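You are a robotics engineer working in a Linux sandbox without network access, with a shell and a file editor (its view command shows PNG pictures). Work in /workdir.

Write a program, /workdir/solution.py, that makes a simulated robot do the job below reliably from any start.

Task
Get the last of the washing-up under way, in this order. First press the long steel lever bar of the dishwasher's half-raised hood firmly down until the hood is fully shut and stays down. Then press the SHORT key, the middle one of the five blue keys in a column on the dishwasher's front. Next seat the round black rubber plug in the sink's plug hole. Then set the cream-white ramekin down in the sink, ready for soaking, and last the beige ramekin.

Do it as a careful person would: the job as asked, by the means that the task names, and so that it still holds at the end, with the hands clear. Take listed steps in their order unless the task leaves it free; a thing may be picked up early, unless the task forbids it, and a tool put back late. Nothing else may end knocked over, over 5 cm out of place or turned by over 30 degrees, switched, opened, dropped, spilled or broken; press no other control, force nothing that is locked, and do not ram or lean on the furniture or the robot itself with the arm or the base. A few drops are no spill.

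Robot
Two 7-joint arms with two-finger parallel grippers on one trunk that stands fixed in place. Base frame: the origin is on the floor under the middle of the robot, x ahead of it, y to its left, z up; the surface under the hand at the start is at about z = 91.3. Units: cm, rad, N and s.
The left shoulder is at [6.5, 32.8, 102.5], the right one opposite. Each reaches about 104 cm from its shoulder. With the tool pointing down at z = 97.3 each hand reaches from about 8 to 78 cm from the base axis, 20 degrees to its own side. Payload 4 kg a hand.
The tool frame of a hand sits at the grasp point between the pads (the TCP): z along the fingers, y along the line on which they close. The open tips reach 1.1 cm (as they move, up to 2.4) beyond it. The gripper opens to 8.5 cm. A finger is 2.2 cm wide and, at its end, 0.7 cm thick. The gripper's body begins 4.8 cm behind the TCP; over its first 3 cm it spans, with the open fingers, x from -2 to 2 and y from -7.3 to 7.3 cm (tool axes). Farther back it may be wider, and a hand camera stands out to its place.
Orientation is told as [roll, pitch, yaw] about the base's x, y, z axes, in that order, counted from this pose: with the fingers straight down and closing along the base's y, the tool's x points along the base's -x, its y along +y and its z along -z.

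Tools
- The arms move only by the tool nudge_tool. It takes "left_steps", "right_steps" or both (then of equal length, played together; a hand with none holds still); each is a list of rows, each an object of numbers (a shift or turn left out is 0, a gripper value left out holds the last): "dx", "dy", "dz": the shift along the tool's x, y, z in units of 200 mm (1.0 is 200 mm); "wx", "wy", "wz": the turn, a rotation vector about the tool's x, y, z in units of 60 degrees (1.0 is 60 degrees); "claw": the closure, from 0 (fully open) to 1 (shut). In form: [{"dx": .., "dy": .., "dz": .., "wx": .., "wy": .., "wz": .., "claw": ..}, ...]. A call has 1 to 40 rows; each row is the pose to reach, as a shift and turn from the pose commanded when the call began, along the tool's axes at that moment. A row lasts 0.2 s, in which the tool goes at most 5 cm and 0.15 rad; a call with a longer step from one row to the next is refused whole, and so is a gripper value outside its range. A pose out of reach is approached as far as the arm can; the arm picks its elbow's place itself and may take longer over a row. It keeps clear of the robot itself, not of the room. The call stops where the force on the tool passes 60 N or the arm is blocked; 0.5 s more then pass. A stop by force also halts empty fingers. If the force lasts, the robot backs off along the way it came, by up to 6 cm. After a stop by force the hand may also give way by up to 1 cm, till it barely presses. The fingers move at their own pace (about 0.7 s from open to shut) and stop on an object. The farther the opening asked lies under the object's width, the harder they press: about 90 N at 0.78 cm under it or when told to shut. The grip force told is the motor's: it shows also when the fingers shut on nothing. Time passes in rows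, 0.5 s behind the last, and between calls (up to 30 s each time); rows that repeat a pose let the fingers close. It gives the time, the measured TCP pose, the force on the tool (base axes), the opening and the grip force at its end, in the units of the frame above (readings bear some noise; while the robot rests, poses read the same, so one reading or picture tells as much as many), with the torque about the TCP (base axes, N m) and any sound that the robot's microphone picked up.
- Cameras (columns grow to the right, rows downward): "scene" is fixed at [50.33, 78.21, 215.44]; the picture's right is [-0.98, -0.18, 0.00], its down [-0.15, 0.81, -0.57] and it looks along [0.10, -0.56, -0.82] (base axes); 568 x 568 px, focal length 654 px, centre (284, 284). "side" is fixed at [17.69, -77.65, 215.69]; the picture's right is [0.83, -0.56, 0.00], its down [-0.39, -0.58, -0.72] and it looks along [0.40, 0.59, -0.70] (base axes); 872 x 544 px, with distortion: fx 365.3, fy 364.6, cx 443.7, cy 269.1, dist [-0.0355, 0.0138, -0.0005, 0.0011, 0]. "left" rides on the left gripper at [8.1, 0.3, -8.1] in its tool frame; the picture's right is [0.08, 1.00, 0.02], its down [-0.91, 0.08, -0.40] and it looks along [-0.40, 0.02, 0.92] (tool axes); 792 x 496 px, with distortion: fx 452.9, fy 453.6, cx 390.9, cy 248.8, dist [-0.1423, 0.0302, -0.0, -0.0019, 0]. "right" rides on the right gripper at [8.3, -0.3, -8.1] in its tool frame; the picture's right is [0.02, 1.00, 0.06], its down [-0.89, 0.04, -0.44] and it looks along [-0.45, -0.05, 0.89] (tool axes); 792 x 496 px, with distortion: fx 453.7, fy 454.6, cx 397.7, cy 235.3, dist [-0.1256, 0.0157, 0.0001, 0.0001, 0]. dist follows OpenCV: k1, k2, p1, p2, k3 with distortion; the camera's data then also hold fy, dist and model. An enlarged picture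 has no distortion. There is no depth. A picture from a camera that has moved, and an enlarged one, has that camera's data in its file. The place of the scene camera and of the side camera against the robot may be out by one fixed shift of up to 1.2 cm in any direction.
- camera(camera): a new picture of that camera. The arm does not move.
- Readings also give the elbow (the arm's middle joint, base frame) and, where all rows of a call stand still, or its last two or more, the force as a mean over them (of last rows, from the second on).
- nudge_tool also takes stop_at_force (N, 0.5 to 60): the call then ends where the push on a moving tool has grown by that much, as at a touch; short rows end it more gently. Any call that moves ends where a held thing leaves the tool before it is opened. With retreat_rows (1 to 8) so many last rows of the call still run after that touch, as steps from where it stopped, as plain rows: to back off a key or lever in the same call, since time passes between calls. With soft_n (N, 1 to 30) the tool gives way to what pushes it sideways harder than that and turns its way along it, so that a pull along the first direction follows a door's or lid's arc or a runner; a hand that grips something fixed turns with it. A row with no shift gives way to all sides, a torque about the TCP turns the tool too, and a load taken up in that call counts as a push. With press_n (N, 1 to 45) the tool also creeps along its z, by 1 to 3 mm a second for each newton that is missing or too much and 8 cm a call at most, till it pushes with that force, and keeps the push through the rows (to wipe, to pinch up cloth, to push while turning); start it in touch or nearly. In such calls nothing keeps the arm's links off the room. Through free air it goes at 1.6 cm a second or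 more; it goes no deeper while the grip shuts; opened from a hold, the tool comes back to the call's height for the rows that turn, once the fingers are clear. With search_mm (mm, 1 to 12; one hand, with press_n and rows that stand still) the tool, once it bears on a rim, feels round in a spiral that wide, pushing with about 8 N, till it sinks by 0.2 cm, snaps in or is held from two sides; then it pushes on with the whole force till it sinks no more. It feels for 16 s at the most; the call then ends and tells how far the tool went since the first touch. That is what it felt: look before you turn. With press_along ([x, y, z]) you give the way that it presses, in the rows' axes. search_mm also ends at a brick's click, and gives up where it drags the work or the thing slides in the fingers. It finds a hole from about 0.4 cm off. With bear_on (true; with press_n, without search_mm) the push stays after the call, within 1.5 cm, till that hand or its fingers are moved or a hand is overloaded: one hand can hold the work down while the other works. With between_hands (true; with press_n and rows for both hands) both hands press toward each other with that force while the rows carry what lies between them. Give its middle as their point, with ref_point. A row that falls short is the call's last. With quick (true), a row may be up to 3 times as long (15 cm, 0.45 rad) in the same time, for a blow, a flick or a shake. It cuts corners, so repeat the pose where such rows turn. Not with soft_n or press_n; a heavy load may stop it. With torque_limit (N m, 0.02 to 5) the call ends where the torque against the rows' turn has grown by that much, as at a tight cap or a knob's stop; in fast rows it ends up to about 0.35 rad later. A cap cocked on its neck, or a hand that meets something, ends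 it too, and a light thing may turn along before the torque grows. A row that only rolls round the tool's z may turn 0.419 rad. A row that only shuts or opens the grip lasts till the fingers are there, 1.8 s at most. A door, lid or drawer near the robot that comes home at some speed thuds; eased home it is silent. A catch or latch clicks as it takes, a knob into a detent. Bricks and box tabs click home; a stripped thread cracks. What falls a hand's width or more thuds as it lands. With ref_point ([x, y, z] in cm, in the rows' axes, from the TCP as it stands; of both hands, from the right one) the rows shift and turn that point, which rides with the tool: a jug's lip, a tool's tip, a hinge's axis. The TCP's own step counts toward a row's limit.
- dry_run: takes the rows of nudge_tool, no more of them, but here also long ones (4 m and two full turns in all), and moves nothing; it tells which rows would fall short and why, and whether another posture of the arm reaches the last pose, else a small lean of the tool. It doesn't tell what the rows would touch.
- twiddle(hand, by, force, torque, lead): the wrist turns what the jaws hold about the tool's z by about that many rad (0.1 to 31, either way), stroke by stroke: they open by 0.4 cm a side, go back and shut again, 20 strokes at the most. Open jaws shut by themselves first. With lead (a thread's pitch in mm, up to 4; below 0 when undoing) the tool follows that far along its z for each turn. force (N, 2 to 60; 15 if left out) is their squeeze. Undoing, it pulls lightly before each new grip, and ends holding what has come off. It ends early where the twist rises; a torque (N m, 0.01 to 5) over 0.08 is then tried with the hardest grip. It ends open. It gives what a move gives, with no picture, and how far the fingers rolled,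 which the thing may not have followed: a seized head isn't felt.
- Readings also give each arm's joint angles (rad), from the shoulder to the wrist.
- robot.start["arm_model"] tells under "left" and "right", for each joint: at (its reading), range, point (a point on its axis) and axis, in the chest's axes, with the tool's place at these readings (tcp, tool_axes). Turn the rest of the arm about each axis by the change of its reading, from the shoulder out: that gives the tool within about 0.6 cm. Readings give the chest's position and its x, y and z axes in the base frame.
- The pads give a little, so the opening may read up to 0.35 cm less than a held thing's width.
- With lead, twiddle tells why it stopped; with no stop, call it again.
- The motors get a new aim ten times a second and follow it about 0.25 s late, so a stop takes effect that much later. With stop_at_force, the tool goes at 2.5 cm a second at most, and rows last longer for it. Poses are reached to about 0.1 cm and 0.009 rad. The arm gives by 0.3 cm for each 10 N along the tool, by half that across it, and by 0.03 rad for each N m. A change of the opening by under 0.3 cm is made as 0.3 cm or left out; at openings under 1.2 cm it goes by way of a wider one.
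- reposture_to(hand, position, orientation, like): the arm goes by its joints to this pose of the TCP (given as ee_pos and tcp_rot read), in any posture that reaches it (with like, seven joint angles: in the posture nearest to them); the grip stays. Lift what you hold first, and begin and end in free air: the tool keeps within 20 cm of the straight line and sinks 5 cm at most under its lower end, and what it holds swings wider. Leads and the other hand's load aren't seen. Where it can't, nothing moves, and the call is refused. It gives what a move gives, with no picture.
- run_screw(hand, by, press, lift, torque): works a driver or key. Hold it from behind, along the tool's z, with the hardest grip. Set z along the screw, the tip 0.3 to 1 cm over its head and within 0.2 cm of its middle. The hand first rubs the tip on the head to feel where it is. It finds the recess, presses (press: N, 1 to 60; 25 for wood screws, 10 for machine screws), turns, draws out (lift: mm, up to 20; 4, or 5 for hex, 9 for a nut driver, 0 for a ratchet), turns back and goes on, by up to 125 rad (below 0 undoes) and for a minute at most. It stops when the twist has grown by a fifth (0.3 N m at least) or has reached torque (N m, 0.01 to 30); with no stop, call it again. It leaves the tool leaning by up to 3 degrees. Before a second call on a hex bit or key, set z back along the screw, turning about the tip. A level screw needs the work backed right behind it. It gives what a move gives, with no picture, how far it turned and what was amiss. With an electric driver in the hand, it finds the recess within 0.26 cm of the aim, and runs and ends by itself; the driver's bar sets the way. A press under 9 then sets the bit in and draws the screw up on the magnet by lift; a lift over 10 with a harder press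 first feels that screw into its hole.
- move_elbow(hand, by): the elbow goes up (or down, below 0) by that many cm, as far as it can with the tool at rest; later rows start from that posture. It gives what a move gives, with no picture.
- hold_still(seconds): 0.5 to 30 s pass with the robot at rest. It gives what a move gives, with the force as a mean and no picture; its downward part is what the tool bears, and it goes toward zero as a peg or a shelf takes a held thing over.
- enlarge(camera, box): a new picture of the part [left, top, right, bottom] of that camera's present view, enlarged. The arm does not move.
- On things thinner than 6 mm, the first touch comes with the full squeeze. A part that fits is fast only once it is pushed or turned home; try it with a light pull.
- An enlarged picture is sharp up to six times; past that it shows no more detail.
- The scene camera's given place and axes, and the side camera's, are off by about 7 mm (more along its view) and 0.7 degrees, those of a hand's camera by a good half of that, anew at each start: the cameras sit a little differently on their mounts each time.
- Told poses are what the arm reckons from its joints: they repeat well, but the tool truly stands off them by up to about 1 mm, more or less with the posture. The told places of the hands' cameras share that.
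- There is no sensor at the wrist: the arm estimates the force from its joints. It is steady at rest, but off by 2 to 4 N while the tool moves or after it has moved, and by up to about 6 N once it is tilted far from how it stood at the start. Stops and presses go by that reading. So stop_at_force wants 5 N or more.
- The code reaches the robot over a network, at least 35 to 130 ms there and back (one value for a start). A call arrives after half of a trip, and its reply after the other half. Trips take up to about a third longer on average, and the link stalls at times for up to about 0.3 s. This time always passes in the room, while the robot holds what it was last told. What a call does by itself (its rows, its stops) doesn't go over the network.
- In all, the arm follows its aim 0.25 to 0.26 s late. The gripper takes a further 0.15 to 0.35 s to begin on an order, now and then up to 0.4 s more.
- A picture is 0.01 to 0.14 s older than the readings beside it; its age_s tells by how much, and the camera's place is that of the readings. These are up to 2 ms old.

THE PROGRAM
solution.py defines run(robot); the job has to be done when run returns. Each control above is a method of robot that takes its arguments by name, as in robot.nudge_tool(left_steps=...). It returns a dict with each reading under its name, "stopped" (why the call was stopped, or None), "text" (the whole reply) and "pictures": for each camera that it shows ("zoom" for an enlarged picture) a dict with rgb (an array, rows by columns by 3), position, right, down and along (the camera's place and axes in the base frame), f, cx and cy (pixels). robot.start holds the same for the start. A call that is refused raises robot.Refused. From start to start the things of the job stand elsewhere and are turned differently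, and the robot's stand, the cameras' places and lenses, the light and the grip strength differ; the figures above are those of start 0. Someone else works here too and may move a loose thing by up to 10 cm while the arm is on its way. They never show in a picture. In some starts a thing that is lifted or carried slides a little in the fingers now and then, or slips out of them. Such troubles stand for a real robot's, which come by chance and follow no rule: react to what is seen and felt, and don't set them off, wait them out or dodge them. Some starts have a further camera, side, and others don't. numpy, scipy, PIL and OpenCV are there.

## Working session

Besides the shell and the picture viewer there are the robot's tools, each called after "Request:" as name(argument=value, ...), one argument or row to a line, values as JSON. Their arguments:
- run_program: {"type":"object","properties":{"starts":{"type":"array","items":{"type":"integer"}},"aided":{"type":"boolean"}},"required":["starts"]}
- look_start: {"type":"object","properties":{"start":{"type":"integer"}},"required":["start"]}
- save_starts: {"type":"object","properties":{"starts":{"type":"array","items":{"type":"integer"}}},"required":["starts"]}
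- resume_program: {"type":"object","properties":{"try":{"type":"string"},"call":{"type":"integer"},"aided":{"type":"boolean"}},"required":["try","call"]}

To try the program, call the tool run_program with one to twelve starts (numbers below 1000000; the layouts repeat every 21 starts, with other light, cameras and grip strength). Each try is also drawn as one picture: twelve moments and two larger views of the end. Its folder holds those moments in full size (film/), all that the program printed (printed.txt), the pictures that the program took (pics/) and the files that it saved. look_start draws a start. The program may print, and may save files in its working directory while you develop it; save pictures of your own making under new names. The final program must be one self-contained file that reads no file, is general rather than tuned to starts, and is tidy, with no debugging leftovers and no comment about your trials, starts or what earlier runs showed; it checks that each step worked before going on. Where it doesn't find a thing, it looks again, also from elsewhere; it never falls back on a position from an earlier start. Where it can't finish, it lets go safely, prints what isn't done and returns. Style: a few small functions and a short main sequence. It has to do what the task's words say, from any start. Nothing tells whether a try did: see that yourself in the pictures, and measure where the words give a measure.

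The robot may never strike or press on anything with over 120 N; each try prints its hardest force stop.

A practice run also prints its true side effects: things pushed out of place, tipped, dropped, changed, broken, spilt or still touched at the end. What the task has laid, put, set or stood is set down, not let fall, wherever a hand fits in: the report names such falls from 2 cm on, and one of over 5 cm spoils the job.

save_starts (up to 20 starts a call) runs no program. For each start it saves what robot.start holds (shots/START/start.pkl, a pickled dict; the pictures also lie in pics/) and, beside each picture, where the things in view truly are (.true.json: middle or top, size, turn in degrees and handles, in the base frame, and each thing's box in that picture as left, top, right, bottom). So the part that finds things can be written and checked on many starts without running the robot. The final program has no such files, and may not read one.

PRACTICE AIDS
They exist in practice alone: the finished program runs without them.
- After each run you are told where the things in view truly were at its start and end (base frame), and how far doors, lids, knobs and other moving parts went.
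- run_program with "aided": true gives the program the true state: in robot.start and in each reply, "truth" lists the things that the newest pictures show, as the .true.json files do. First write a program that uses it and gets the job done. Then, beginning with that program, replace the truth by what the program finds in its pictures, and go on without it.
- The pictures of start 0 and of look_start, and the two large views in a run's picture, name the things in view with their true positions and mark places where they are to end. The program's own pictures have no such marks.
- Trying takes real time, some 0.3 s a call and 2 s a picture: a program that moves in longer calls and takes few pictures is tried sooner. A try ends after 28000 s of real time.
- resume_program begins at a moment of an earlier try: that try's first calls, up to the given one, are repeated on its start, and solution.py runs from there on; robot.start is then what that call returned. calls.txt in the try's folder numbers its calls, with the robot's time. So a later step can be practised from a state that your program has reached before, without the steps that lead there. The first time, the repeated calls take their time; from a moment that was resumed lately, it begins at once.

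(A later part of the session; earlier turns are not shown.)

```bash
cd /workdir; cat > summ.py <<'E'
import json,pickle,sys,numpy as np
for s in range(40):
    t=json.load(open(f'shots/{s}/pics/000_scene.true.json'))['things']
    d=pickle.load(open(f'shots/{s}/start.pkl','rb'))
    g=lambda n:[x for x in t if x['name']==n]
    h=g('hood handle')[0];k=g('short wash key')[0];p=g('sink plug')[0];o=g('plug hole')[0];sk=g('sink')[0]
    print(s,list(d['pictures']),'L',d['left_ee_pos'],'R',d['right_ee_pos'],'chest',d['chest position'], 'cam', d['pictures']['scene']['position'],d['pictures']['scene']['rgb'].shape, d['pictures']['side']['position'] if 'side' in d['pictures'] else None)
    print('   hood',h['centre'],h['handles'],h['axis'],h['pivot'],h['now'],'key',k['handles'],k['axis'])
    print('   plug',p['centre'],p['size'],p['tilt'],'hole',o['top'],sk['size'],sk['yaw'],'ram',[(r['centre'],r['size']) for r in g('ramekin')], [x['name'] for x in t if x['name'] not in('hood handle','short wash key','sink plug','plug hole','sink','ramekin')])
E
python3 summ.py
```

```text
0 ['scene', 'right', 'left', 'side'] L [37.39, 33.56, 112.95] R [37.28, -33.62, 112.93] chest [0.01, -0.01, 102.48] cam [ 50.33  78.21 215.44] (568, 568, 3) [ 17.69 -77.65 215.69]
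   hood [102.4, 37.0, 152.0] [[70.4, 49.8, 153.2], [65.5, 22.4, 152.7]] [0.7, 0.72, 0.0] [114.2, -24.9, 150.4] 30.0 key [[70.5, 28.2, 69.1]] [0.72, -0.7, 0.0]
   plug [75.7, -73.0, 92.7] [7.0, 7.0, 2.9] 0 hole [73.2, -32.7, 62.4] [42.0, 35.0] -134.0 ram [([40.9, -40.4, 92.8], [7.0, 6.7, 3.0]), ([51.0, -50.5, 92.8], [7.0, 6.7, 3.0])] ['microfibre cloth', 'cutlery basket', 'microfibre cloth']
1 ['scene', 'right', 'left', 'side'] L [37.39, 33.51, 112.95] R [37.33, -33.53, 112.92] chest [0.01, -0.01, 102.46] cam [  2.73 -98.07 194.26] (568, 568, 3) [ 21.11  97.39 194.1 ]
   hood [84.3, 41.5, 151.4] [[51.5, 52.1, 152.6], [48.4, 24.4, 152.1]] [0.65, 0.76, 0.0] [100.3, -19.4, 149.8] 30.0 key [[53.1, 30.6, 68.5]] [0.76, -0.65, 0.0]
   plug [67.6, -70.0, 92.1] [7.0, 7.0, 2.9] 0 hole [60.0, -30.0, 61.8] [42.0, 35.0] -130.0 ram [([34.9, -45.8, 92.2], [7.0, 6.7, 3.0]), ([45.5, -54.7, 92.2], [7.0, 6.7, 3.0])] ['microfibre cloth', 'microfibre cloth', 'cutlery basket', 'deep insert pan', 'scouring sponge', 'spray tap spout', 'drain key', 'long wash key']
2 ['scene', 'right', 'left', 'side'] L [37.37, 33.53, 112.91] R [37.32, -33.49, 112.89] chest [-0.01, -0.01, 102.48] cam [ 17.24  84.2  208.96] (568, 568, 3) [ -41.58 -100.28  210.02]
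   hood [96.0, 35.4, 151.9] [[64.1, 48.3, 153.1], [59.0, 20.9, 152.6]] [0.7, 0.72, 0.0] [107.7, -26.5, 150.2] 30.0 key [[64.1, 26.7, 68.9]] [0.72, -0.7, 0.0]
   plug [56.7, -63.4, 92.6] [7.0, 7.0, 2.9] 0 hole [66.7, -34.2, 62.2] [42.0, 35.0] -134.0 ram [([38.6, -46.2, 92.7], [7.0, 6.7, 3.0]), ([47.7, -55.2, 92.7], [7.0, 6.7, 3.0])] ['microfibre cloth', 'microfibre cloth', 'yellow pail']
3 ['scene', 'right', 'left', 'side'] L [37.38, 33.58, 112.9] R [37.33, -33.53, 112.91] chest [0.01, 0.0, 102.48] cam [ 30.56  79.13 210.44] (568, 568, 3) [ 28.57 -74.47 224.06]
   hood [96.6, 36.9, 151.2] [[64.6, 49.5, 152.4], [59.8, 22.1, 151.9]] [0.69, 0.72, 0.0] [108.8, -24.9, 149.5] 30.0 key [[64.8, 27.9, 68.2]] [0.72, -0.69, 0.0]
   plug [73.1, -69.2, 91.9] [7.0, 7.0, 2.9] 0 hole [67.9, -32.9, 61.5] [42.0, 35.0] -134.0 ram [([37.0, -42.4, 91.9], [7.0, 6.7, 3.0]), ([50.9, -55.6, 91.9], [7.0, 6.7, 3.0])] ['microfibre cloth', 'funnel', 'microfibre cloth', 'mug']
4 ['scene', 'right', 'left', 'side'] L [37.37, 33.53, 112.93] R [37.33, -33.56, 112.94] chest [0.01, -0.0, 102.47] cam [ 34.02  86.05 204.85] (568, 568, 3) [  8.94 -88.75 205.11]
   hood [94.1, 35.8, 151.4] [[62.0, 48.3, 152.6], [57.2, 20.9, 152.1]] [0.69, 0.72, 0.0] [106.3, -26.1, 149.8] 30.0 key [[62.3, 26.8, 68.4]] [0.72, -0.69, 0.0]
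   plug [74.6, -63.4, 92.1] [7.0, 7.0, 2.9] 0 hole [65.4, -34.1, 61.8] [42.0, 35.0] -134.0 ram [([43.8, -52.5, 92.2], [7.0, 6.7, 3.0]), ([53.2, -61.5, 92.2], [7.0, 6.7, 3.0])] ['microfibre cloth', 'funnel', 'overflow pipe', 'microfibre cloth']
5 ['scene', 'right', 'left', 'side'] L [37.36, 33.56, 112.97] R [37.34, -33.55, 112.91] chest [-0.02, -0.01, 102.48] cam [ 18.66  61.14 219.73] (568, 568, 3) [ 10.67 -72.7  219.99]
   hood [97.4, 32.8, 151.8] [[65.9, 46.7, 153.0], [59.9, 19.5, 152.5]] [0.72, 0.69, 0.0] [107.1, -29.5, 150.1] 30.0 key [[65.2, 25.1, 68.8]] [0.69, -0.72, 0.0]
   plug [71.3, -68.5, 92.5] [7.0, 7.0, 2.9] 0 hole [65.8, -35.8, 62.1] [42.0, 35.0] -136.0 ram [([36.5, -46.1, 92.6], [7.0, 6.7, 3.0]), ([50.2, -60.1, 92.6], [7.0, 6.7, 3.0])] ['microfibre cloth', 'microfibre cloth', 'yellow pail']
6 ['scene', 'right', 'left', 'side'] L [37.37, 33.53, 112.92] R [37.34, -33.54, 112.91] chest [0.01, -0.0, 102.48] cam [ 28.21  75.49 216.97] (568, 568, 3) [  4.41 -61.47 217.21]
   hood [96.3, 43.1, 152.4] [[63.6, 53.9, 153.6], [60.3, 26.3, 153.0]] [0.65, 0.76, 0.0] [111.9, -18.0, 150.7] 30.0 key [[65.0, 32.4, 69.4]] [0.76, -0.65, 0.0]
   plug [64.0, -58.7, 93.1] [7.0, 7.0, 2.9] 0 hole [71.5, -28.2, 62.7] [42.0, 35.0] -131.0 ram [([44.3, -42.1, 93.1], [7.0, 6.7, 3.0]), ([73.4, -66.5, 93.1], [7.0, 6.7, 3.0])] ['microfibre cloth', 'microfibre cloth']
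7 ['scene', 'right', 'left', 'side'] L [37.37, 33.58, 112.91] R [37.34, -33.54, 112.92] chest [0.0, -0.0, 102.48] cam [ -1.05 -74.65 213.33] (568, 568, 3) [ 58.44  73.9  213.11]
   hood [102.2, 22.6, 151.2] [[71.7, 38.5, 152.4], [64.0, 11.8, 151.8]] [0.76, 0.64, 0.0] [107.8, -40.2, 149.5] 30.0 key [[69.6, 17.0, 68.2]] [0.64, -0.76, 0.0]
   plug [58.6, -78.1, 91.9] [7.0, 7.0, 2.9] 0 hole [66.3, -43.8, 61.5] [42.0, 35.0] -140.0 ram [([42.3, -59.2, 91.9], [7.0, 6.7, 3.0]), ([48.4, -66.5, 91.9], [7.0, 6.7, 3.0])] ['microfibre cloth', 'microfibre cloth', 'lid', 'stain powder tub']
8 ['scene', 'right', 'left', 'side'] L [37.31, 33.61, 112.92] R [37.35, -33.53, 112.92] chest [0.0, 0.0, 102.48] cam [ 38.41  58.08 220.97] (568, 568, 3) [-40.71 -93.04 224.09]
   hood [100.1, 18.9, 151.1] [[69.8, 35.3, 152.3], [61.7, 8.7, 151.7]] [0.77, 0.63, 0.0] [104.7, -44.0, 149.4] 30.0 key [[67.5, 13.9, 68.1]] [0.63, -0.77, 0.0]
   plug [57.5, -83.5, 91.8] [7.0, 7.0, 2.9] 0 hole [63.1, -46.9, 61.4] [42.0, 35.0] -141.0 ram [([26.9, -46.6, 91.8], [7.0, 6.7, 3.0]), ([45.9, -70.2, 91.8], [7.0, 6.7, 3.0])] ['microfibre cloth', 'microfibre cloth', 'overflow pipe', 'scouring sponge']
9 ['scene', 'right', 'left', 'side'] L [37.34, 33.59, 112.9] R [37.32, -33.58, 112.91] chest [0.0, -0.02, 102.47] cam [ -30.17 -113.07  218.18] (568, 568, 3) [ 51.94 115.39 217.97]
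   hood [97.9, 22.2, 152.9] [[67.1, 37.5, 154.1], [59.9, 10.6, 153.6]] [0.75, 0.66, 0.0] [104.7, -40.5, 151.3] 30.0 key [[65.4, 16.0, 70.0]] [0.66, -0.75, 0.0]
   plug [64.2, -79.8, 93.6] [7.0, 7.0, 2.9] 0 hole [63.3, -44.9, 63.3] [42.0, 35.0] -139.0 ram [([31.5, -51.6, 93.7], [7.0, 6.7, 3.0]), ([42.1, -63.1, 93.7], [7.0, 6.7, 3.0])] ['microfibre cloth', 'microfibre cloth', 'tumbler', 'scouring sponge']
10 ['scene', 'right', 'left', 'side'] L [37.38, 33.56, 112.9] R [37.34, -33.46, 112.93] chest [-0.0, 0.01, 102.46] cam [ 29.08  85.19 208.51] (568, 568, 3) [ 24.69 -72.81 224.46]
   hood [92.3, 41.6, 151.6] [[59.8, 53.2, 152.8], [55.9, 25.6, 152.2]] [0.67, 0.74, 0.0] [106.4, -19.8, 149.9] 30.0 key [[60.8, 31.6, 68.6]] [0.74, -0.67, 0.0]
   plug [80.6, -60.0, 92.2] [7.0, 7.0, 2.9] 0 hole [65.7, -29.1, 61.9] [42.0, 35.0] -132.0 ram [([42.3, -46.0, 92.3], [7.0, 6.7, 3.0]), ([51.4, -54.2, 92.3], [7.0, 6.7, 3.0])] ['microfibre cloth', 'lid', 'stain powder tub', 'microfibre cloth', 'scouring sponge']
11 ['scene', 'right', 'left', 'side'] L [37.47, 33.56, 112.93] R [37.36, -33.58, 112.91] chest [0.01, 0.01, 102.47] cam [ 16.62  65.15 220.14] (568, 568, 3) [ 17.09 -67.44 220.4 ]
   hood [93.7, 44.8, 151.7] [[60.6, 54.5, 152.9], [58.3, 26.8, 152.4]] [0.63, 0.78, 0.0] [111.3, -15.7, 150.1] 30.0 key [[62.8, 33.0, 68.8]] [0.78, -0.63, 0.0]
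   plug [85.5, -53.6, 92.4] [7.0, 7.0, 2.9] 0 hole [71.2, -27.3, 62.1] [42.0, 35.0] -129.0 ram [([45.8, -43.0, 92.5], [7.0, 6.7, 3.0]), ([56.3, -51.6, 92.5], [7.0, 6.7, 3.0])] ['cutlery basket', 'microfibre cloth', 'mug', 'microfibre cloth', 'scouring sponge']
12 ['scene', 'right', 'left', 'side'] L [37.39, 33.53, 112.97] R [37.31, -33.58, 112.91] chest [-0.0, 0.0, 102.47] cam [ 17.76  74.54 212.84] (568, 568, 3) [-61.74 -63.64 156.17]
   hood [95.2, 22.1, 151.4] [[65.1, 38.8, 152.6], [56.7, 12.3, 152.1]] [0.78, 0.62, 0.0] [99.1, -40.8, 149.8] 30.0 key [[62.5, 17.4, 68.4]] [0.62, -0.78, 0.0]
   plug [39.7, -66.0, 92.1] [7.0, 7.0, 2.9] 0 hole [57.5, -43.3, 61.8] [42.0, 35.0] -141.0 ram [([22.2, -43.0, 92.2], [7.0, 6.7, 3.0]), ([31.5, -55.7, 92.2], [7.0, 6.7, 3.0])] ['microfibre cloth', 'microfibre cloth', 'scouring sponge']
13 ['scene', 'right', 'left', 'side'] L [37.33, 33.52, 112.9] R [37.33, -33.54, 112.93] chest [-0.0, 0.0, 102.46] cam [-73.19 -77.61 213.18] (568, 568, 3) [ 49.12  85.53 195.81]
   hood [91.6, 16.2, 152.3] [[61.5, 32.9, 153.5], [53.2, 6.3, 153.0]] [0.78, 0.63, 0.0] [95.6, -46.7, 150.6] 30.0 key [[58.9, 11.4, 69.3]] [0.63, -0.78, 0.0]
   plug [52.4, -91.2, 93.0] [7.0, 7.0, 2.9] 0 hole [54.0, -49.3, 62.6] [42.0, 35.0] -141.0 ram [([22.3, -54.5, 93.1], [7.0, 6.7, 3.0]), ([30.3, -64.9, 93.1], [7.0, 6.7, 3.0])] ['microfibre cloth', 'microfibre cloth', 'scouring sponge', 'overflow pipe']
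14 ['scene', 'right', 'left', 'side'] L [37.38, 33.51, 112.92] R [37.32, -33.54, 112.91] chest [0.02, 0.0, 102.48] cam [-29.32 -83.39 183.2 ] (568, 568, 3) [ 27.24  70.14 215.5 ]
   hood [93.4, 28.8, 151.4] [[62.2, 43.3, 152.5], [55.7, 16.3, 152.0]] [0.74, 0.68, 0.0] [101.7, -33.7, 149.7] 30.0 key [[61.1, 21.8, 68.4]] [0.68, -0.74, 0.0]
   plug [57.6, -76.6, 92.0] [7.0, 7.0, 2.9] 0 hole [60.4, -39.2, 61.7] [42.0, 35.0] -137.0 ram [([32.1, -50.0, 92.1], [7.0, 6.7, 3.0]), ([39.9, -58.6, 92.1], [7.0, 6.7, 3.0])] ['microfibre cloth', 'microfibre cloth', 'tumbler', 'scouring sponge', 'mug']
15 ['scene', 'right', 'left', 'side'] L [37.43, 33.52, 112.95] R [37.35, -33.49, 112.92] chest [0.01, -0.0, 102.47] cam [ -6.43 -71.48 202.16] (568, 568, 3) [ 44.37 104.27 201.93]
   hood [94.6, 47.5, 152.4] [[61.8, 58.1, 153.6], [58.7, 30.4, 153.0]] [0.65, 0.76, 0.0] [110.6, -13.5, 150.7] 30.0 key [[63.4, 36.5, 69.4]] [0.76, -0.65, 0.0]
   plug [61.6, -53.3, 93.1] [7.0, 7.0, 2.9] 0 hole [70.3, -24.0, 62.7] [42.0, 35.0] -130.0 ram [([35.1, -30.4, 93.1], [7.0, 6.7, 3.0]), ([50.5, -44.3, 93.1], [7.0, 6.7, 3.0])] ['overflow pipe', 'microfibre cloth', 'lid', 'machine detergent can', 'scouring sponge']
16 ['scene', 'right', 'left', 'side'] L [37.38, 33.52, 112.9] R [37.38, -33.51, 112.96] chest [-0.01, -0.02, 102.51] cam [ 17.25  74.11 216.08] (568, 568, 3) [-15.36 -87.15 189.16]
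   hood [98.9, 32.4, 152.9] [[67.2, 45.8, 154.1], [61.7, 18.5, 153.6]] [0.71, 0.7, 0.0] [109.5, -29.8, 151.3] 30.0 key [[66.9, 24.2, 70.0]] [0.7, -0.71, 0.0]
   plug [55.2, -62.9, 93.6] [7.0, 7.0, 2.9] 0 hole [68.4, -36.7, 63.3] [42.0, 35.0] -135.0 ram [([36.2, -43.7, 93.7], [7.0, 6.7, 3.0]), ([44.9, -53.0, 93.7], [7.0, 6.7, 3.0])] ['microfibre cloth', 'microfibre cloth']
17 ['scene', 'right', 'left', 'side'] L [37.42, 33.59, 112.96] R [37.26, -33.53, 112.96] chest [0.01, 0.01, 102.49] cam [ 58.5   75.33 220.49] (568, 568, 3) [-39.36 -97.53 215.88]
   hood [100.9, 29.2, 151.6] [[69.8, 44.1, 152.8], [63.1, 17.1, 152.3]] [0.74, 0.67, 0.0] [108.7, -33.3, 150.0] 30.0 key [[68.5, 22.5, 68.7]] [0.67, -0.74, 0.0]
   plug [54.2, -65.7, 92.3] [7.0, 7.0, 2.9] 0 hole [67.3, -38.4, 62.0] [42.0, 35.0] -138.0 ram [([37.3, -47.3, 92.4], [7.0, 6.7, 3.0]), ([45.3, -56.2, 92.4], [7.0, 6.7, 3.0])] ['microfibre cloth', 'funnel', 'microfibre cloth']
18 ['scene', 'right', 'left', 'side'] L [37.38, 33.56, 112.92] R [37.31, -33.54, 112.94] chest [-0.01, 0.01, 102.48] cam [ 31.31  55.41 224.73] (568, 568, 3) [  6.75 -63.3  224.97]
   hood [100.3, 25.2, 151.8] [[70.0, 41.5, 152.9], [62.0, 14.8, 152.4]] [0.77, 0.64, 0.0] [105.2, -37.6, 150.1] 30.0 key [[67.7, 20.0, 68.8]] [0.64, -0.77, 0.0]
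   plug [63.0, -73.7, 92.4] [7.0, 7.0, 2.9] 0 hole [63.7, -40.8, 62.1] [42.0, 35.0] -140.0 ram [([35.4, -50.9, 92.5], [7.0, 6.7, 3.0]), ([46.0, -63.7, 92.5], [7.0, 6.7, 3.0])] ['microfibre cloth', 'microfibre cloth', 'mug', 'mug']
19 ['scene', 'right', 'left', 'side'] L [37.41, 33.61, 112.9] R [37.38, -33.57, 112.92] chest [-0.0, -0.01, 102.5] cam [-15.69 -89.78 185.84] (568, 568, 3) [ -58.64 -138.34  223.55]
   hood [91.3, 37.3, 151.4] [[58.8, 48.7, 152.6], [55.0, 21.2, 152.1]] [0.67, 0.75, 0.0] [105.6, -24.1, 149.7] 30.0 key [[59.8, 27.2, 68.4]] [0.75, -0.67, 0.0]
   plug [74.0, -68.7, 92.1] [7.0, 7.0, 2.9] 0 hole [65.0, -33.5, 61.7] [42.0, 35.0] -132.0 ram [([29.7, -38.0, 92.1], [7.0, 6.7, 3.0]), ([53.3, -60.7, 92.1], [7.0, 6.7, 3.0])] ['microfibre cloth', 'microfibre cloth', 'tumbler']
20 ['scene', 'right', 'left', 'side'] L [37.43, 33.53, 112.94] R [37.31, -33.48, 112.95] chest [-0.01, 0.0, 102.49] cam [ 29.62  68.24 219.71] (568, 568, 3) [-42.36 -96.74 219.62]
   hood [92.6, 31.7, 151.7] [[61.0, 45.4, 152.9], [55.3, 18.1, 152.3]] [0.72, 0.7, 0.0] [102.7, -30.5, 150.0] 30.0 key [[60.5, 23.8, 68.7]] [0.7, -0.72, 0.0]
   plug [65.7, -76.8, 92.4] [7.0, 7.0, 2.9] 0 hole [61.5, -37.1, 62.0] [42.0, 35.0] -136.0 ram [([33.1, -48.4, 92.4], [7.0, 6.7, 3.0]), ([43.5, -59.0, 92.4], [7.0, 6.7, 3.0])] ['microfibre cloth', 'microfibre cloth', 'funnel']
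21 ['scene', 'right', 'left', 'side'] L [37.38, 33.52, 112.89] R [37.32, -33.53, 112.9] chest [0.01, -0.01, 102.49] cam [ 60.87  86.12 208.9 ] (568, 568, 3) [ 13.35 -65.81 221.41]
   hood [102.4, 37.0, 152.0] [[70.4, 49.8, 153.2], [65.5, 22.4, 152.7]] [0.7, 0.72, 0.0] [114.2, -24.9, 150.4] 30.0 key [[70.5, 28.2, 69.1]] [0.72, -0.7, 0.0]
   plug [75.7, -73.0, 92.7] [7.0, 7.0, 2.9] 0 hole [73.2, -32.7, 62.4] [42.0, 35.0] -134.0 ram [([40.9, -40.4, 92.8], [7.0, 6.7, 3.0]), ([51.0, -50.5, 92.8], [7.0, 6.7, 3.0])] ['microfibre cloth', 'cutlery basket', 'microfibre cloth']
22 ['scene', 'right', 'left', 'side'] L [37.37, 33.52, 112.93] R [37.3, -33.59, 112.88] chest [-0.01, 0.0, 102.49] cam [  5.16 -96.25 198.1 ] (568, 568, 3) [ 26.43  76.81 218.15]
   hood [84.3, 41.5, 151.4] [[51.5, 52.1, 152.6], [48.4, 24.4, 152.1]] [0.65, 0.76, 0.0] [100.3, -19.4, 149.8] 30.0 key [[53.1, 30.6, 68.5]] [0.76, -0.65, 0.0]
   plug [67.6, -70.0, 92.1] [7.0, 7.0, 2.9] 0 hole [60.0, -30.0, 61.8] [42.0, 35.0] -130.0 ram [([34.9, -45.8, 92.2], [7.0, 6.7, 3.0]), ([45.4, -54.7, 92.2], [7.0, 6.7, 3.0])] ['microfibre cloth', 'microfibre cloth', 'cutlery basket', 'deep insert pan', 'scouring sponge', 'spray tap spout', 'drain key', 'long wash key']
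23 ['scene', 'right', 'left', 'side'] L [37.37, 33.6, 112.93] R [37.36, -33.5, 112.88] chest [-0.01, 0.01, 102.47] cam [ 49.46  84.99 215.62] (568, 568, 3) [  5.12 -56.54 226.9 ]
   hood [96.0, 35.4, 151.9] [[64.1, 48.3, 153.1], [59.0, 20.9, 152.6]] [0.7, 0.72, 0.0] [107.7, -26.5, 150.2] 30.0 key [[64.1, 26.7, 68.9]] [0.72, -0.7, 0.0]
   plug [56.6, -63.5, 92.6] [7.0, 7.0, 2.9] 0 hole [66.7, -34.2, 62.2] [42.0, 35.0] -134.0 ram [([38.5, -46.2, 92.7], [7.0, 6.7, 3.0]), ([47.7, -55.2, 92.7], [7.0, 6.7, 3.0])] ['microfibre cloth', 'microfibre cloth', 'yellow pail']
24 ['scene', 'right', 'left', 'side'] L [37.37, 33.57, 112.93] R [37.34, -33.51, 112.93] chest [0.01, 0.02, 102.49] cam [ 42.43  90.06 202.1 ] (568, 568, 3) [ 19.18 -68.02 224.73]
   hood [96.6, 36.9, 151.2] [[64.6, 49.5, 152.4], [59.8, 22.1, 151.9]] [0.69, 0.72, 0.0] [108.8, -24.9, 149.5] 30.0 key [[64.8, 27.9, 68.2]] [0.72, -0.69, 0.0]
   plug [73.1, -69.2, 91.9] [7.0, 7.0, 2.9] 0 hole [67.9, -32.9, 61.5] [42.0, 35.0] -134.0 ram [([37.0, -42.4, 91.9], [7.0, 6.7, 3.0]), ([50.9, -55.6, 91.9], [7.0, 6.7, 3.0])] ['microfibre cloth', 'funnel', 'microfibre cloth', 'mug']
25 ['scene', 'right', 'left', 'side'] L [37.43, 33.47, 112.95] R [37.32, -33.54, 112.91] chest [0.02, 0.02, 102.47] cam [ 42.51  88.79 203.71] (568, 568, 3) [  0.96 -84.67 203.97]
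   hood [94.1, 35.8, 151.4] [[62.0, 48.3, 152.6], [57.2, 20.9, 152.1]] [0.69, 0.72, 0.0] [106.3, -26.1, 149.8] 30.0 key [[62.3, 26.8, 68.4]] [0.72, -0.69, 0.0]
   plug [74.6, -63.4, 92.1] [7.0, 7.0, 2.9] 0 hole [65.4, -34.1, 61.8] [42.0, 35.0] -134.0 ram [([43.8, -52.5, 92.2], [7.0, 6.7, 3.0]), ([53.2, -61.5, 92.2], [7.0, 6.7, 3.0])] ['microfibre cloth', 'funnel', 'overflow pipe', 'microfibre cloth']
26 ['scene', 'right', 'left', 'side'] L [37.39, 33.56, 112.91] R [37.32, -33.51, 112.93] chest [0.01, 0.0, 102.47] cam [ 23.11  58.47 223.28] (568, 568, 3) [ 11.43 -67.54 223.53]
   hood [97.4, 32.8, 151.8] [[65.9, 46.7, 153.0], [59.9, 19.5, 152.5]] [0.72, 0.69, 0.0] [107.1, -29.5, 150.1] 30.0 key [[65.2, 25.1, 68.8]] [0.69, -0.72, 0.0]
   plug [71.3, -68.5, 92.5] [7.0, 7.0, 2.9] 0 hole [65.8, -35.8, 62.1] [42.0, 35.0] -136.0 ram [([36.5, -46.1, 92.6], [7.0, 6.7, 3.0]), ([50.1, -60.1, 92.6], [7.0, 6.7, 3.0])] ['microfibre cloth', 'microfibre cloth', 'yellow pail']
27 ['scene', 'right', 'left', 'side'] L [37.34, 33.55, 112.9] R [37.32, -33.49, 112.95] chest [-0.01, 0.0, 102.49] cam [ 43.3   70.18 224.95] (568, 568, 3) [ 24.9  -64.52 225.11]
   hood [96.3, 43.1, 152.4] [[63.6, 53.9, 153.6], [60.3, 26.3, 153.0]] [0.65, 0.76, 0.0] [111.9, -18.0, 150.7] 30.0 key [[65.0, 32.4, 69.4]] [0.76, -0.65, 0.0]
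   plug [64.0, -58.7, 93.1] [7.0, 7.0, 2.9] 0 hole [71.5, -28.2, 62.7] [42.0, 35.0] -131.0 ram [([44.3, -42.1, 93.1], [7.0, 6.7, 3.0]), ([73.4, -66.5, 93.1], [7.0, 6.7, 3.0])] ['microfibre cloth', 'microfibre cloth']
28 ['scene', 'right', 'left', 'side'] L [37.4, 33.54, 112.91] R [37.3, -33.54, 112.84] chest [0.01, 0.01, 102.48] cam [ 59.49  84.62 201.63] (568, 568, 3) [ -9.4  -81.57 201.85]
   hood [102.2, 22.6, 151.2] [[71.7, 38.5, 152.4], [64.0, 11.8, 151.8]] [0.76, 0.64, 0.0] [107.8, -40.2, 149.5] 30.0 key [[69.6, 17.0, 68.2]] [0.64, -0.76, 0.0]
   plug [58.6, -78.1, 91.9] [7.0, 7.0, 2.9] 0 hole [66.3, -43.8, 61.5] [42.0, 35.0] -140.0 ram [([42.3, -59.2, 91.9], [7.0, 6.7, 3.0]), ([48.4, -66.5, 91.9], [7.0, 6.7, 3.0])] ['microfibre cloth', 'microfibre cloth', 'lid', 'stain powder tub']
29 ['scene', 'right', 'left', 'side'] L [37.37, 33.58, 112.91] R [37.34, -33.52, 112.95] chest [-0.0, -0.0, 102.47] cam [-23.91 -79.13 195.07] (568, 568, 3) [ 35.43  72.31 207.7 ]
   hood [100.1, 18.9, 151.1] [[69.8, 35.3, 152.3], [61.7, 8.7, 151.7]] [0.77, 0.63, 0.0] [104.7, -44.0, 149.4] 30.0 key [[67.5, 13.9, 68.1]] [0.63, -0.77, 0.0]
   plug [57.5, -83.5, 91.8] [7.0, 7.0, 2.9] 0 hole [63.1, -46.9, 61.4] [42.0, 35.0] -141.0 ram [([26.9, -46.6, 91.8], [7.0, 6.7, 3.0]), ([45.8, -70.2, 91.8], [7.0, 6.7, 3.0])] ['microfibre cloth', 'microfibre cloth', 'overflow pipe', 'scouring sponge']
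30 ['scene', 'right', 'left', 'side'] L [37.35, 33.56, 112.84] R [37.31, -33.48, 112.94] chest [0.0, -0.0, 102.48] cam [ 42.03  73.93 211.59] (568, 568, 3) [  6.33 -90.68 211.88]
   hood [97.9, 22.2, 152.9] [[67.1, 37.5, 154.1], [59.9, 10.6, 153.6]] [0.75, 0.66, 0.0] [104.7, -40.5, 151.3] 30.0 key [[65.4, 16.0, 70.0]] [0.66, -0.75, 0.0]
   plug [64.2, -79.8, 93.6] [7.0, 7.0, 2.9] 0 hole [63.3, -44.9, 63.3] [42.0, 35.0] -139.0 ram [([31.5, -51.6, 93.7], [7.0, 6.7, 3.0]), ([42.1, -63.1, 93.7], [7.0, 6.7, 3.0])] ['microfibre cloth', 'microfibre cloth', 'tumbler', 'scouring sponge']
31 ['scene', 'right', 'left', 'side'] L [37.36, 33.54, 112.93] R [37.36, -33.55, 112.97] chest [-0.02, -0.0, 102.48] cam [ 28.58  89.67 203.44] (568, 568, 3) [   1.92 -115.96  226.09]
   hood [92.3, 41.6, 151.6] [[59.8, 53.2, 152.8], [55.9, 25.6, 152.2]] [0.67, 0.74, 0.0] [106.4, -19.8, 149.9] 30.0 key [[60.8, 31.6, 68.6]] [0.74, -0.67, 0.0]
   plug [80.6, -60.0, 92.2] [7.0, 7.0, 2.9] 0 hole [65.7, -29.1, 61.9] [42.0, 35.0] -132.0 ram [([42.3, -46.0, 92.3], [7.0, 6.7, 3.0]), ([51.4, -54.2, 92.3], [7.0, 6.7, 3.0])] ['microfibre cloth', 'lid', 'stain powder tub', 'microfibre cloth', 'scouring sponge']
32 ['scene', 'right', 'left', 'side'] L [37.43, 33.55, 112.92] R [37.31, -33.55, 112.94] chest [-0.01, -0.0, 102.47] cam [ 28.23  64.52 224.99] (568, 568, 3) [ 13.14 -56.47 225.2 ]
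   hood [93.7, 44.8, 151.7] [[60.6, 54.5, 152.9], [58.3, 26.8, 152.4]] [0.63, 0.78, 0.0] [111.3, -15.7, 150.1] 30.0 key [[62.8, 33.0, 68.8]] [0.78, -0.63, 0.0]
   plug [85.5, -53.6, 92.4] [7.0, 7.0, 2.9] 0 hole [71.2, -27.3, 62.1] [42.0, 35.0] -129.0 ram [([45.8, -43.0, 92.5], [7.0, 6.7, 3.0]), ([56.3, -51.6, 92.5], [7.0, 6.7, 3.0])] ['cutlery basket', 'microfibre cloth', 'mug', 'microfibre cloth', 'scouring sponge']
33 ['scene', 'right', 'left', 'side'] L [37.34, 33.58, 112.9] R [37.31, -33.54, 112.89] chest [-0.0, -0.01, 102.47] cam [-71.9  -75.95 208.46] (568, 568, 3) [ 39.06  83.15 209.25]
   hood [95.2, 22.1, 151.4] [[65.1, 38.8, 152.6], [56.7, 12.3, 152.1]] [0.78, 0.62, 0.0] [99.1, -40.8, 149.8] 30.0 key [[62.5, 17.4, 68.4]] [0.62, -0.78, 0.0]
   plug [39.9, -65.9, 92.1] [7.0, 7.0, 2.9] 0 hole [57.5, -43.3, 61.8] [42.0, 35.0] -141.0 ram [([22.2, -43.0, 92.2], [7.0, 6.7, 3.0]), ([31.5, -55.7, 92.2], [7.0, 6.7, 3.0])] ['microfibre cloth', 'microfibre cloth', 'scouring sponge']
34 ['scene', 'right', 'left', 'side'] L [37.4, 33.55, 112.9] R [37.35, -33.57, 112.92] chest [0.01, -0.0, 102.49] cam [ -41.73 -120.72  214.28] (568, 568, 3) [ 49.2   86.36 194.6 ]
   hood [91.6, 16.2, 152.3] [[61.5, 32.9, 153.5], [53.2, 6.3, 153.0]] [0.78, 0.63, 0.0] [95.6, -46.7, 150.6] 30.0 key [[58.9, 11.4, 69.3]] [0.63, -0.78, 0.0]
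   plug [52.4, -91.2, 93.0] [7.0, 7.0, 2.9] 0 hole [54.0, -49.3, 62.6] [42.0, 35.0] -141.0 ram [([22.3, -54.5, 93.1], [7.0, 6.7, 3.0]), ([30.3, -64.9, 93.1], [7.0, 6.7, 3.0])] ['microfibre cloth', 'microfibre cloth', 'scouring sponge', 'overflow pipe']
35 ['scene', 'right', 'left', 'side'] L [37.39, 33.55, 112.89] R [37.33, -33.56, 112.92] chest [0.0, -0.01, 102.5] cam [ -5.87 -97.93 191.1 ] (568, 568, 3) [ -88.42 -103.07  230.31]
   hood [93.4, 28.8, 151.4] [[62.2, 43.3, 152.5], [55.7, 16.3, 152.0]] [0.74, 0.68, 0.0] [101.7, -33.7, 149.7] 30.0 key [[61.1, 21.8, 68.4]] [0.68, -0.74, 0.0]
   plug [57.6, -76.6, 92.0] [7.0, 7.0, 2.9] 0 hole [60.4, -39.2, 61.7] [42.0, 35.0] -137.0 ram [([32.1, -50.0, 92.1], [7.0, 6.7, 3.0]), ([39.8, -58.6, 92.1], [7.0, 6.7, 3.0])] ['microfibre cloth', 'microfibre cloth', 'tumbler', 'scouring sponge', 'mug']
36 ['scene', 'right', 'left', 'side'] L [37.34, 33.6, 112.95] R [37.35, -33.53, 112.93] chest [0.01, -0.01, 102.46] cam [ 19.28  85.63 214.47] (568, 568, 3) [ 24.55 -75.99 214.68]
   hood [94.6, 47.5, 152.4] [[61.8, 58.1, 153.6], [58.7, 30.4, 153.0]] [0.65, 0.76, 0.0] [110.6, -13.5, 150.7] 30.0 key [[63.4, 36.5, 69.4]] [0.76, -0.65, 0.0]
   plug [61.6, -53.3, 93.1] [7.0, 7.0, 2.9] 0 hole [70.3, -24.0, 62.7] [42.0, 35.0] -130.0 ram [([35.1, -30.4, 93.1], [7.0, 6.7, 3.0]), ([50.5, -44.3, 93.1], [7.0, 6.7, 3.0])] ['microfibre cloth', 'lid', 'machine detergent can', 'scouring sponge']
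37 ['scene', 'right', 'left', 'side'] L [37.35, 33.54, 112.9] R [37.33, -33.52, 112.94] chest [0.01, -0.01, 102.47] cam [ -15.29 -108.2   226.15] (568, 568, 3) [ 13.71  61.8  223.79]
   hood [98.9, 32.4, 152.9] [[67.2, 45.8, 154.1], [61.7, 18.5, 153.6]] [0.71, 0.7, 0.0] [109.5, -29.8, 151.3] 30.0 key [[66.9, 24.2, 70.0]] [0.7, -0.71, 0.0]
   plug [55.1, -63.0, 93.6] [7.0, 7.0, 2.9] 0 hole [68.4, -36.7, 63.3] [42.0, 35.0] -135.0 ram [([36.2, -43.7, 93.7], [7.0, 6.7, 3.0]), ([44.9, -53.0, 93.7], [7.0, 6.7, 3.0])] ['microfibre cloth', 'microfibre cloth']
38 ['scene', 'right', 'left', 'side'] L [37.44, 33.6, 112.87] R [37.36, -33.54, 112.92] chest [0.02, 0.01, 102.48] cam [-21.03 -87.47 181.91] (568, 568, 3) [ 54.63  78.33 217.94]
   hood [100.9, 29.2, 151.6] [[69.8, 44.1, 152.8], [63.1, 17.1, 152.3]] [0.74, 0.67, 0.0] [108.7, -33.3, 150.0] 30.0 key [[68.5, 22.5, 68.7]] [0.67, -0.74, 0.0]
   plug [54.3, -65.6, 92.3] [7.0, 7.0, 2.9] 0 hole [67.3, -38.4, 62.0] [42.0, 35.0] -138.0 ram [([37.3, -47.3, 92.4], [7.0, 6.7, 3.0]), ([45.3, -56.2, 92.4], [7.0, 6.7, 3.0])] ['microfibre cloth', 'funnel', 'microfibre cloth']
39 ['scene', 'right', 'left', 'side'] L [37.39, 33.56, 112.93] R [37.31, -33.54, 112.93] chest [0.01, -0.01, 102.5] cam [ 34.17  81.75 202.23] (568, 568, 3) [  -3.28 -117.83  226.81]
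   hood [100.3, 25.2, 151.8] [[70.0, 41.5, 152.9], [62.0, 14.8, 152.4]] [0.77, 0.64, 0.0] [105.2, -37.6, 150.1] 30.0 key [[67.7, 20.0, 68.8]] [0.64, -0.77, 0.0]
   plug [63.0, -73.7, 92.4] [7.0, 7.0, 2.9] 0 hole [63.7, -40.8, 62.1] [42.0, 35.0] -140.0 ram [([35.4, -50.9, 92.5], [7.0, 6.7, 3.0]), ([45.9, -63.7, 92.5], [7.0, 6.7, 3.0])] ['microfibre cloth', 'microfibre cloth', 'mug', 'mug']
```

```bash
cd /workdir; mkdir -p v; cat > mont.py <<'E'
import sys,cv2,numpy as np
def mont(files,out,cols,scale=1.0,labels=None):
    ims=[cv2.imread(f) if isinstance(f,str) else f for f in files]
    ims=[cv2.resize(i,None,fx=scale,fy=scale,interpolation=cv2.INTER_AREA if scale<1 else cv2.INTER_CUBIC) for i in ims]
    h=max(i.shape[0] for i in ims);w=max(i.shape[1] for i in ims)
    rows=(len(ims)+cols-1)//cols
    M=np.zeros((rows*h,cols*w,3),np.uint8)
    for k,i in enumerate(ims):
        if i.ndim==2: i=cv2.cvtColor(i,cv2.COLOR_GRAY2BGR)
        i=i.copy()
        if labels: cv2.putText(i,str(labels[k]),(3,16),0,0.55,(0,0,255),2)
        M[k//cols*h:k//cols*h+i.shape[0],k%cols*w:k%cols*w+i.shape[1]]=i
    cv2.imwrite(out,M)
if __name__=='__main__':
    mont(sys.argv[4:],sys.argv[1],int(sys.argv[2]),float(sys.argv[3]),[f[-40:] for f in sys.argv[4:]])
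E
python3 -c "
from mont import *
for c,sc in (('right',.5),('left',.5),('scene',.6)):
    mont([f'shots/{s}/pics/000_{c}.png' for s in range(1,21)],f'v/{c}.png',4 if c!='scene' else 5,sc,list(range(1,21)))
"
```

```text
(no output)
```

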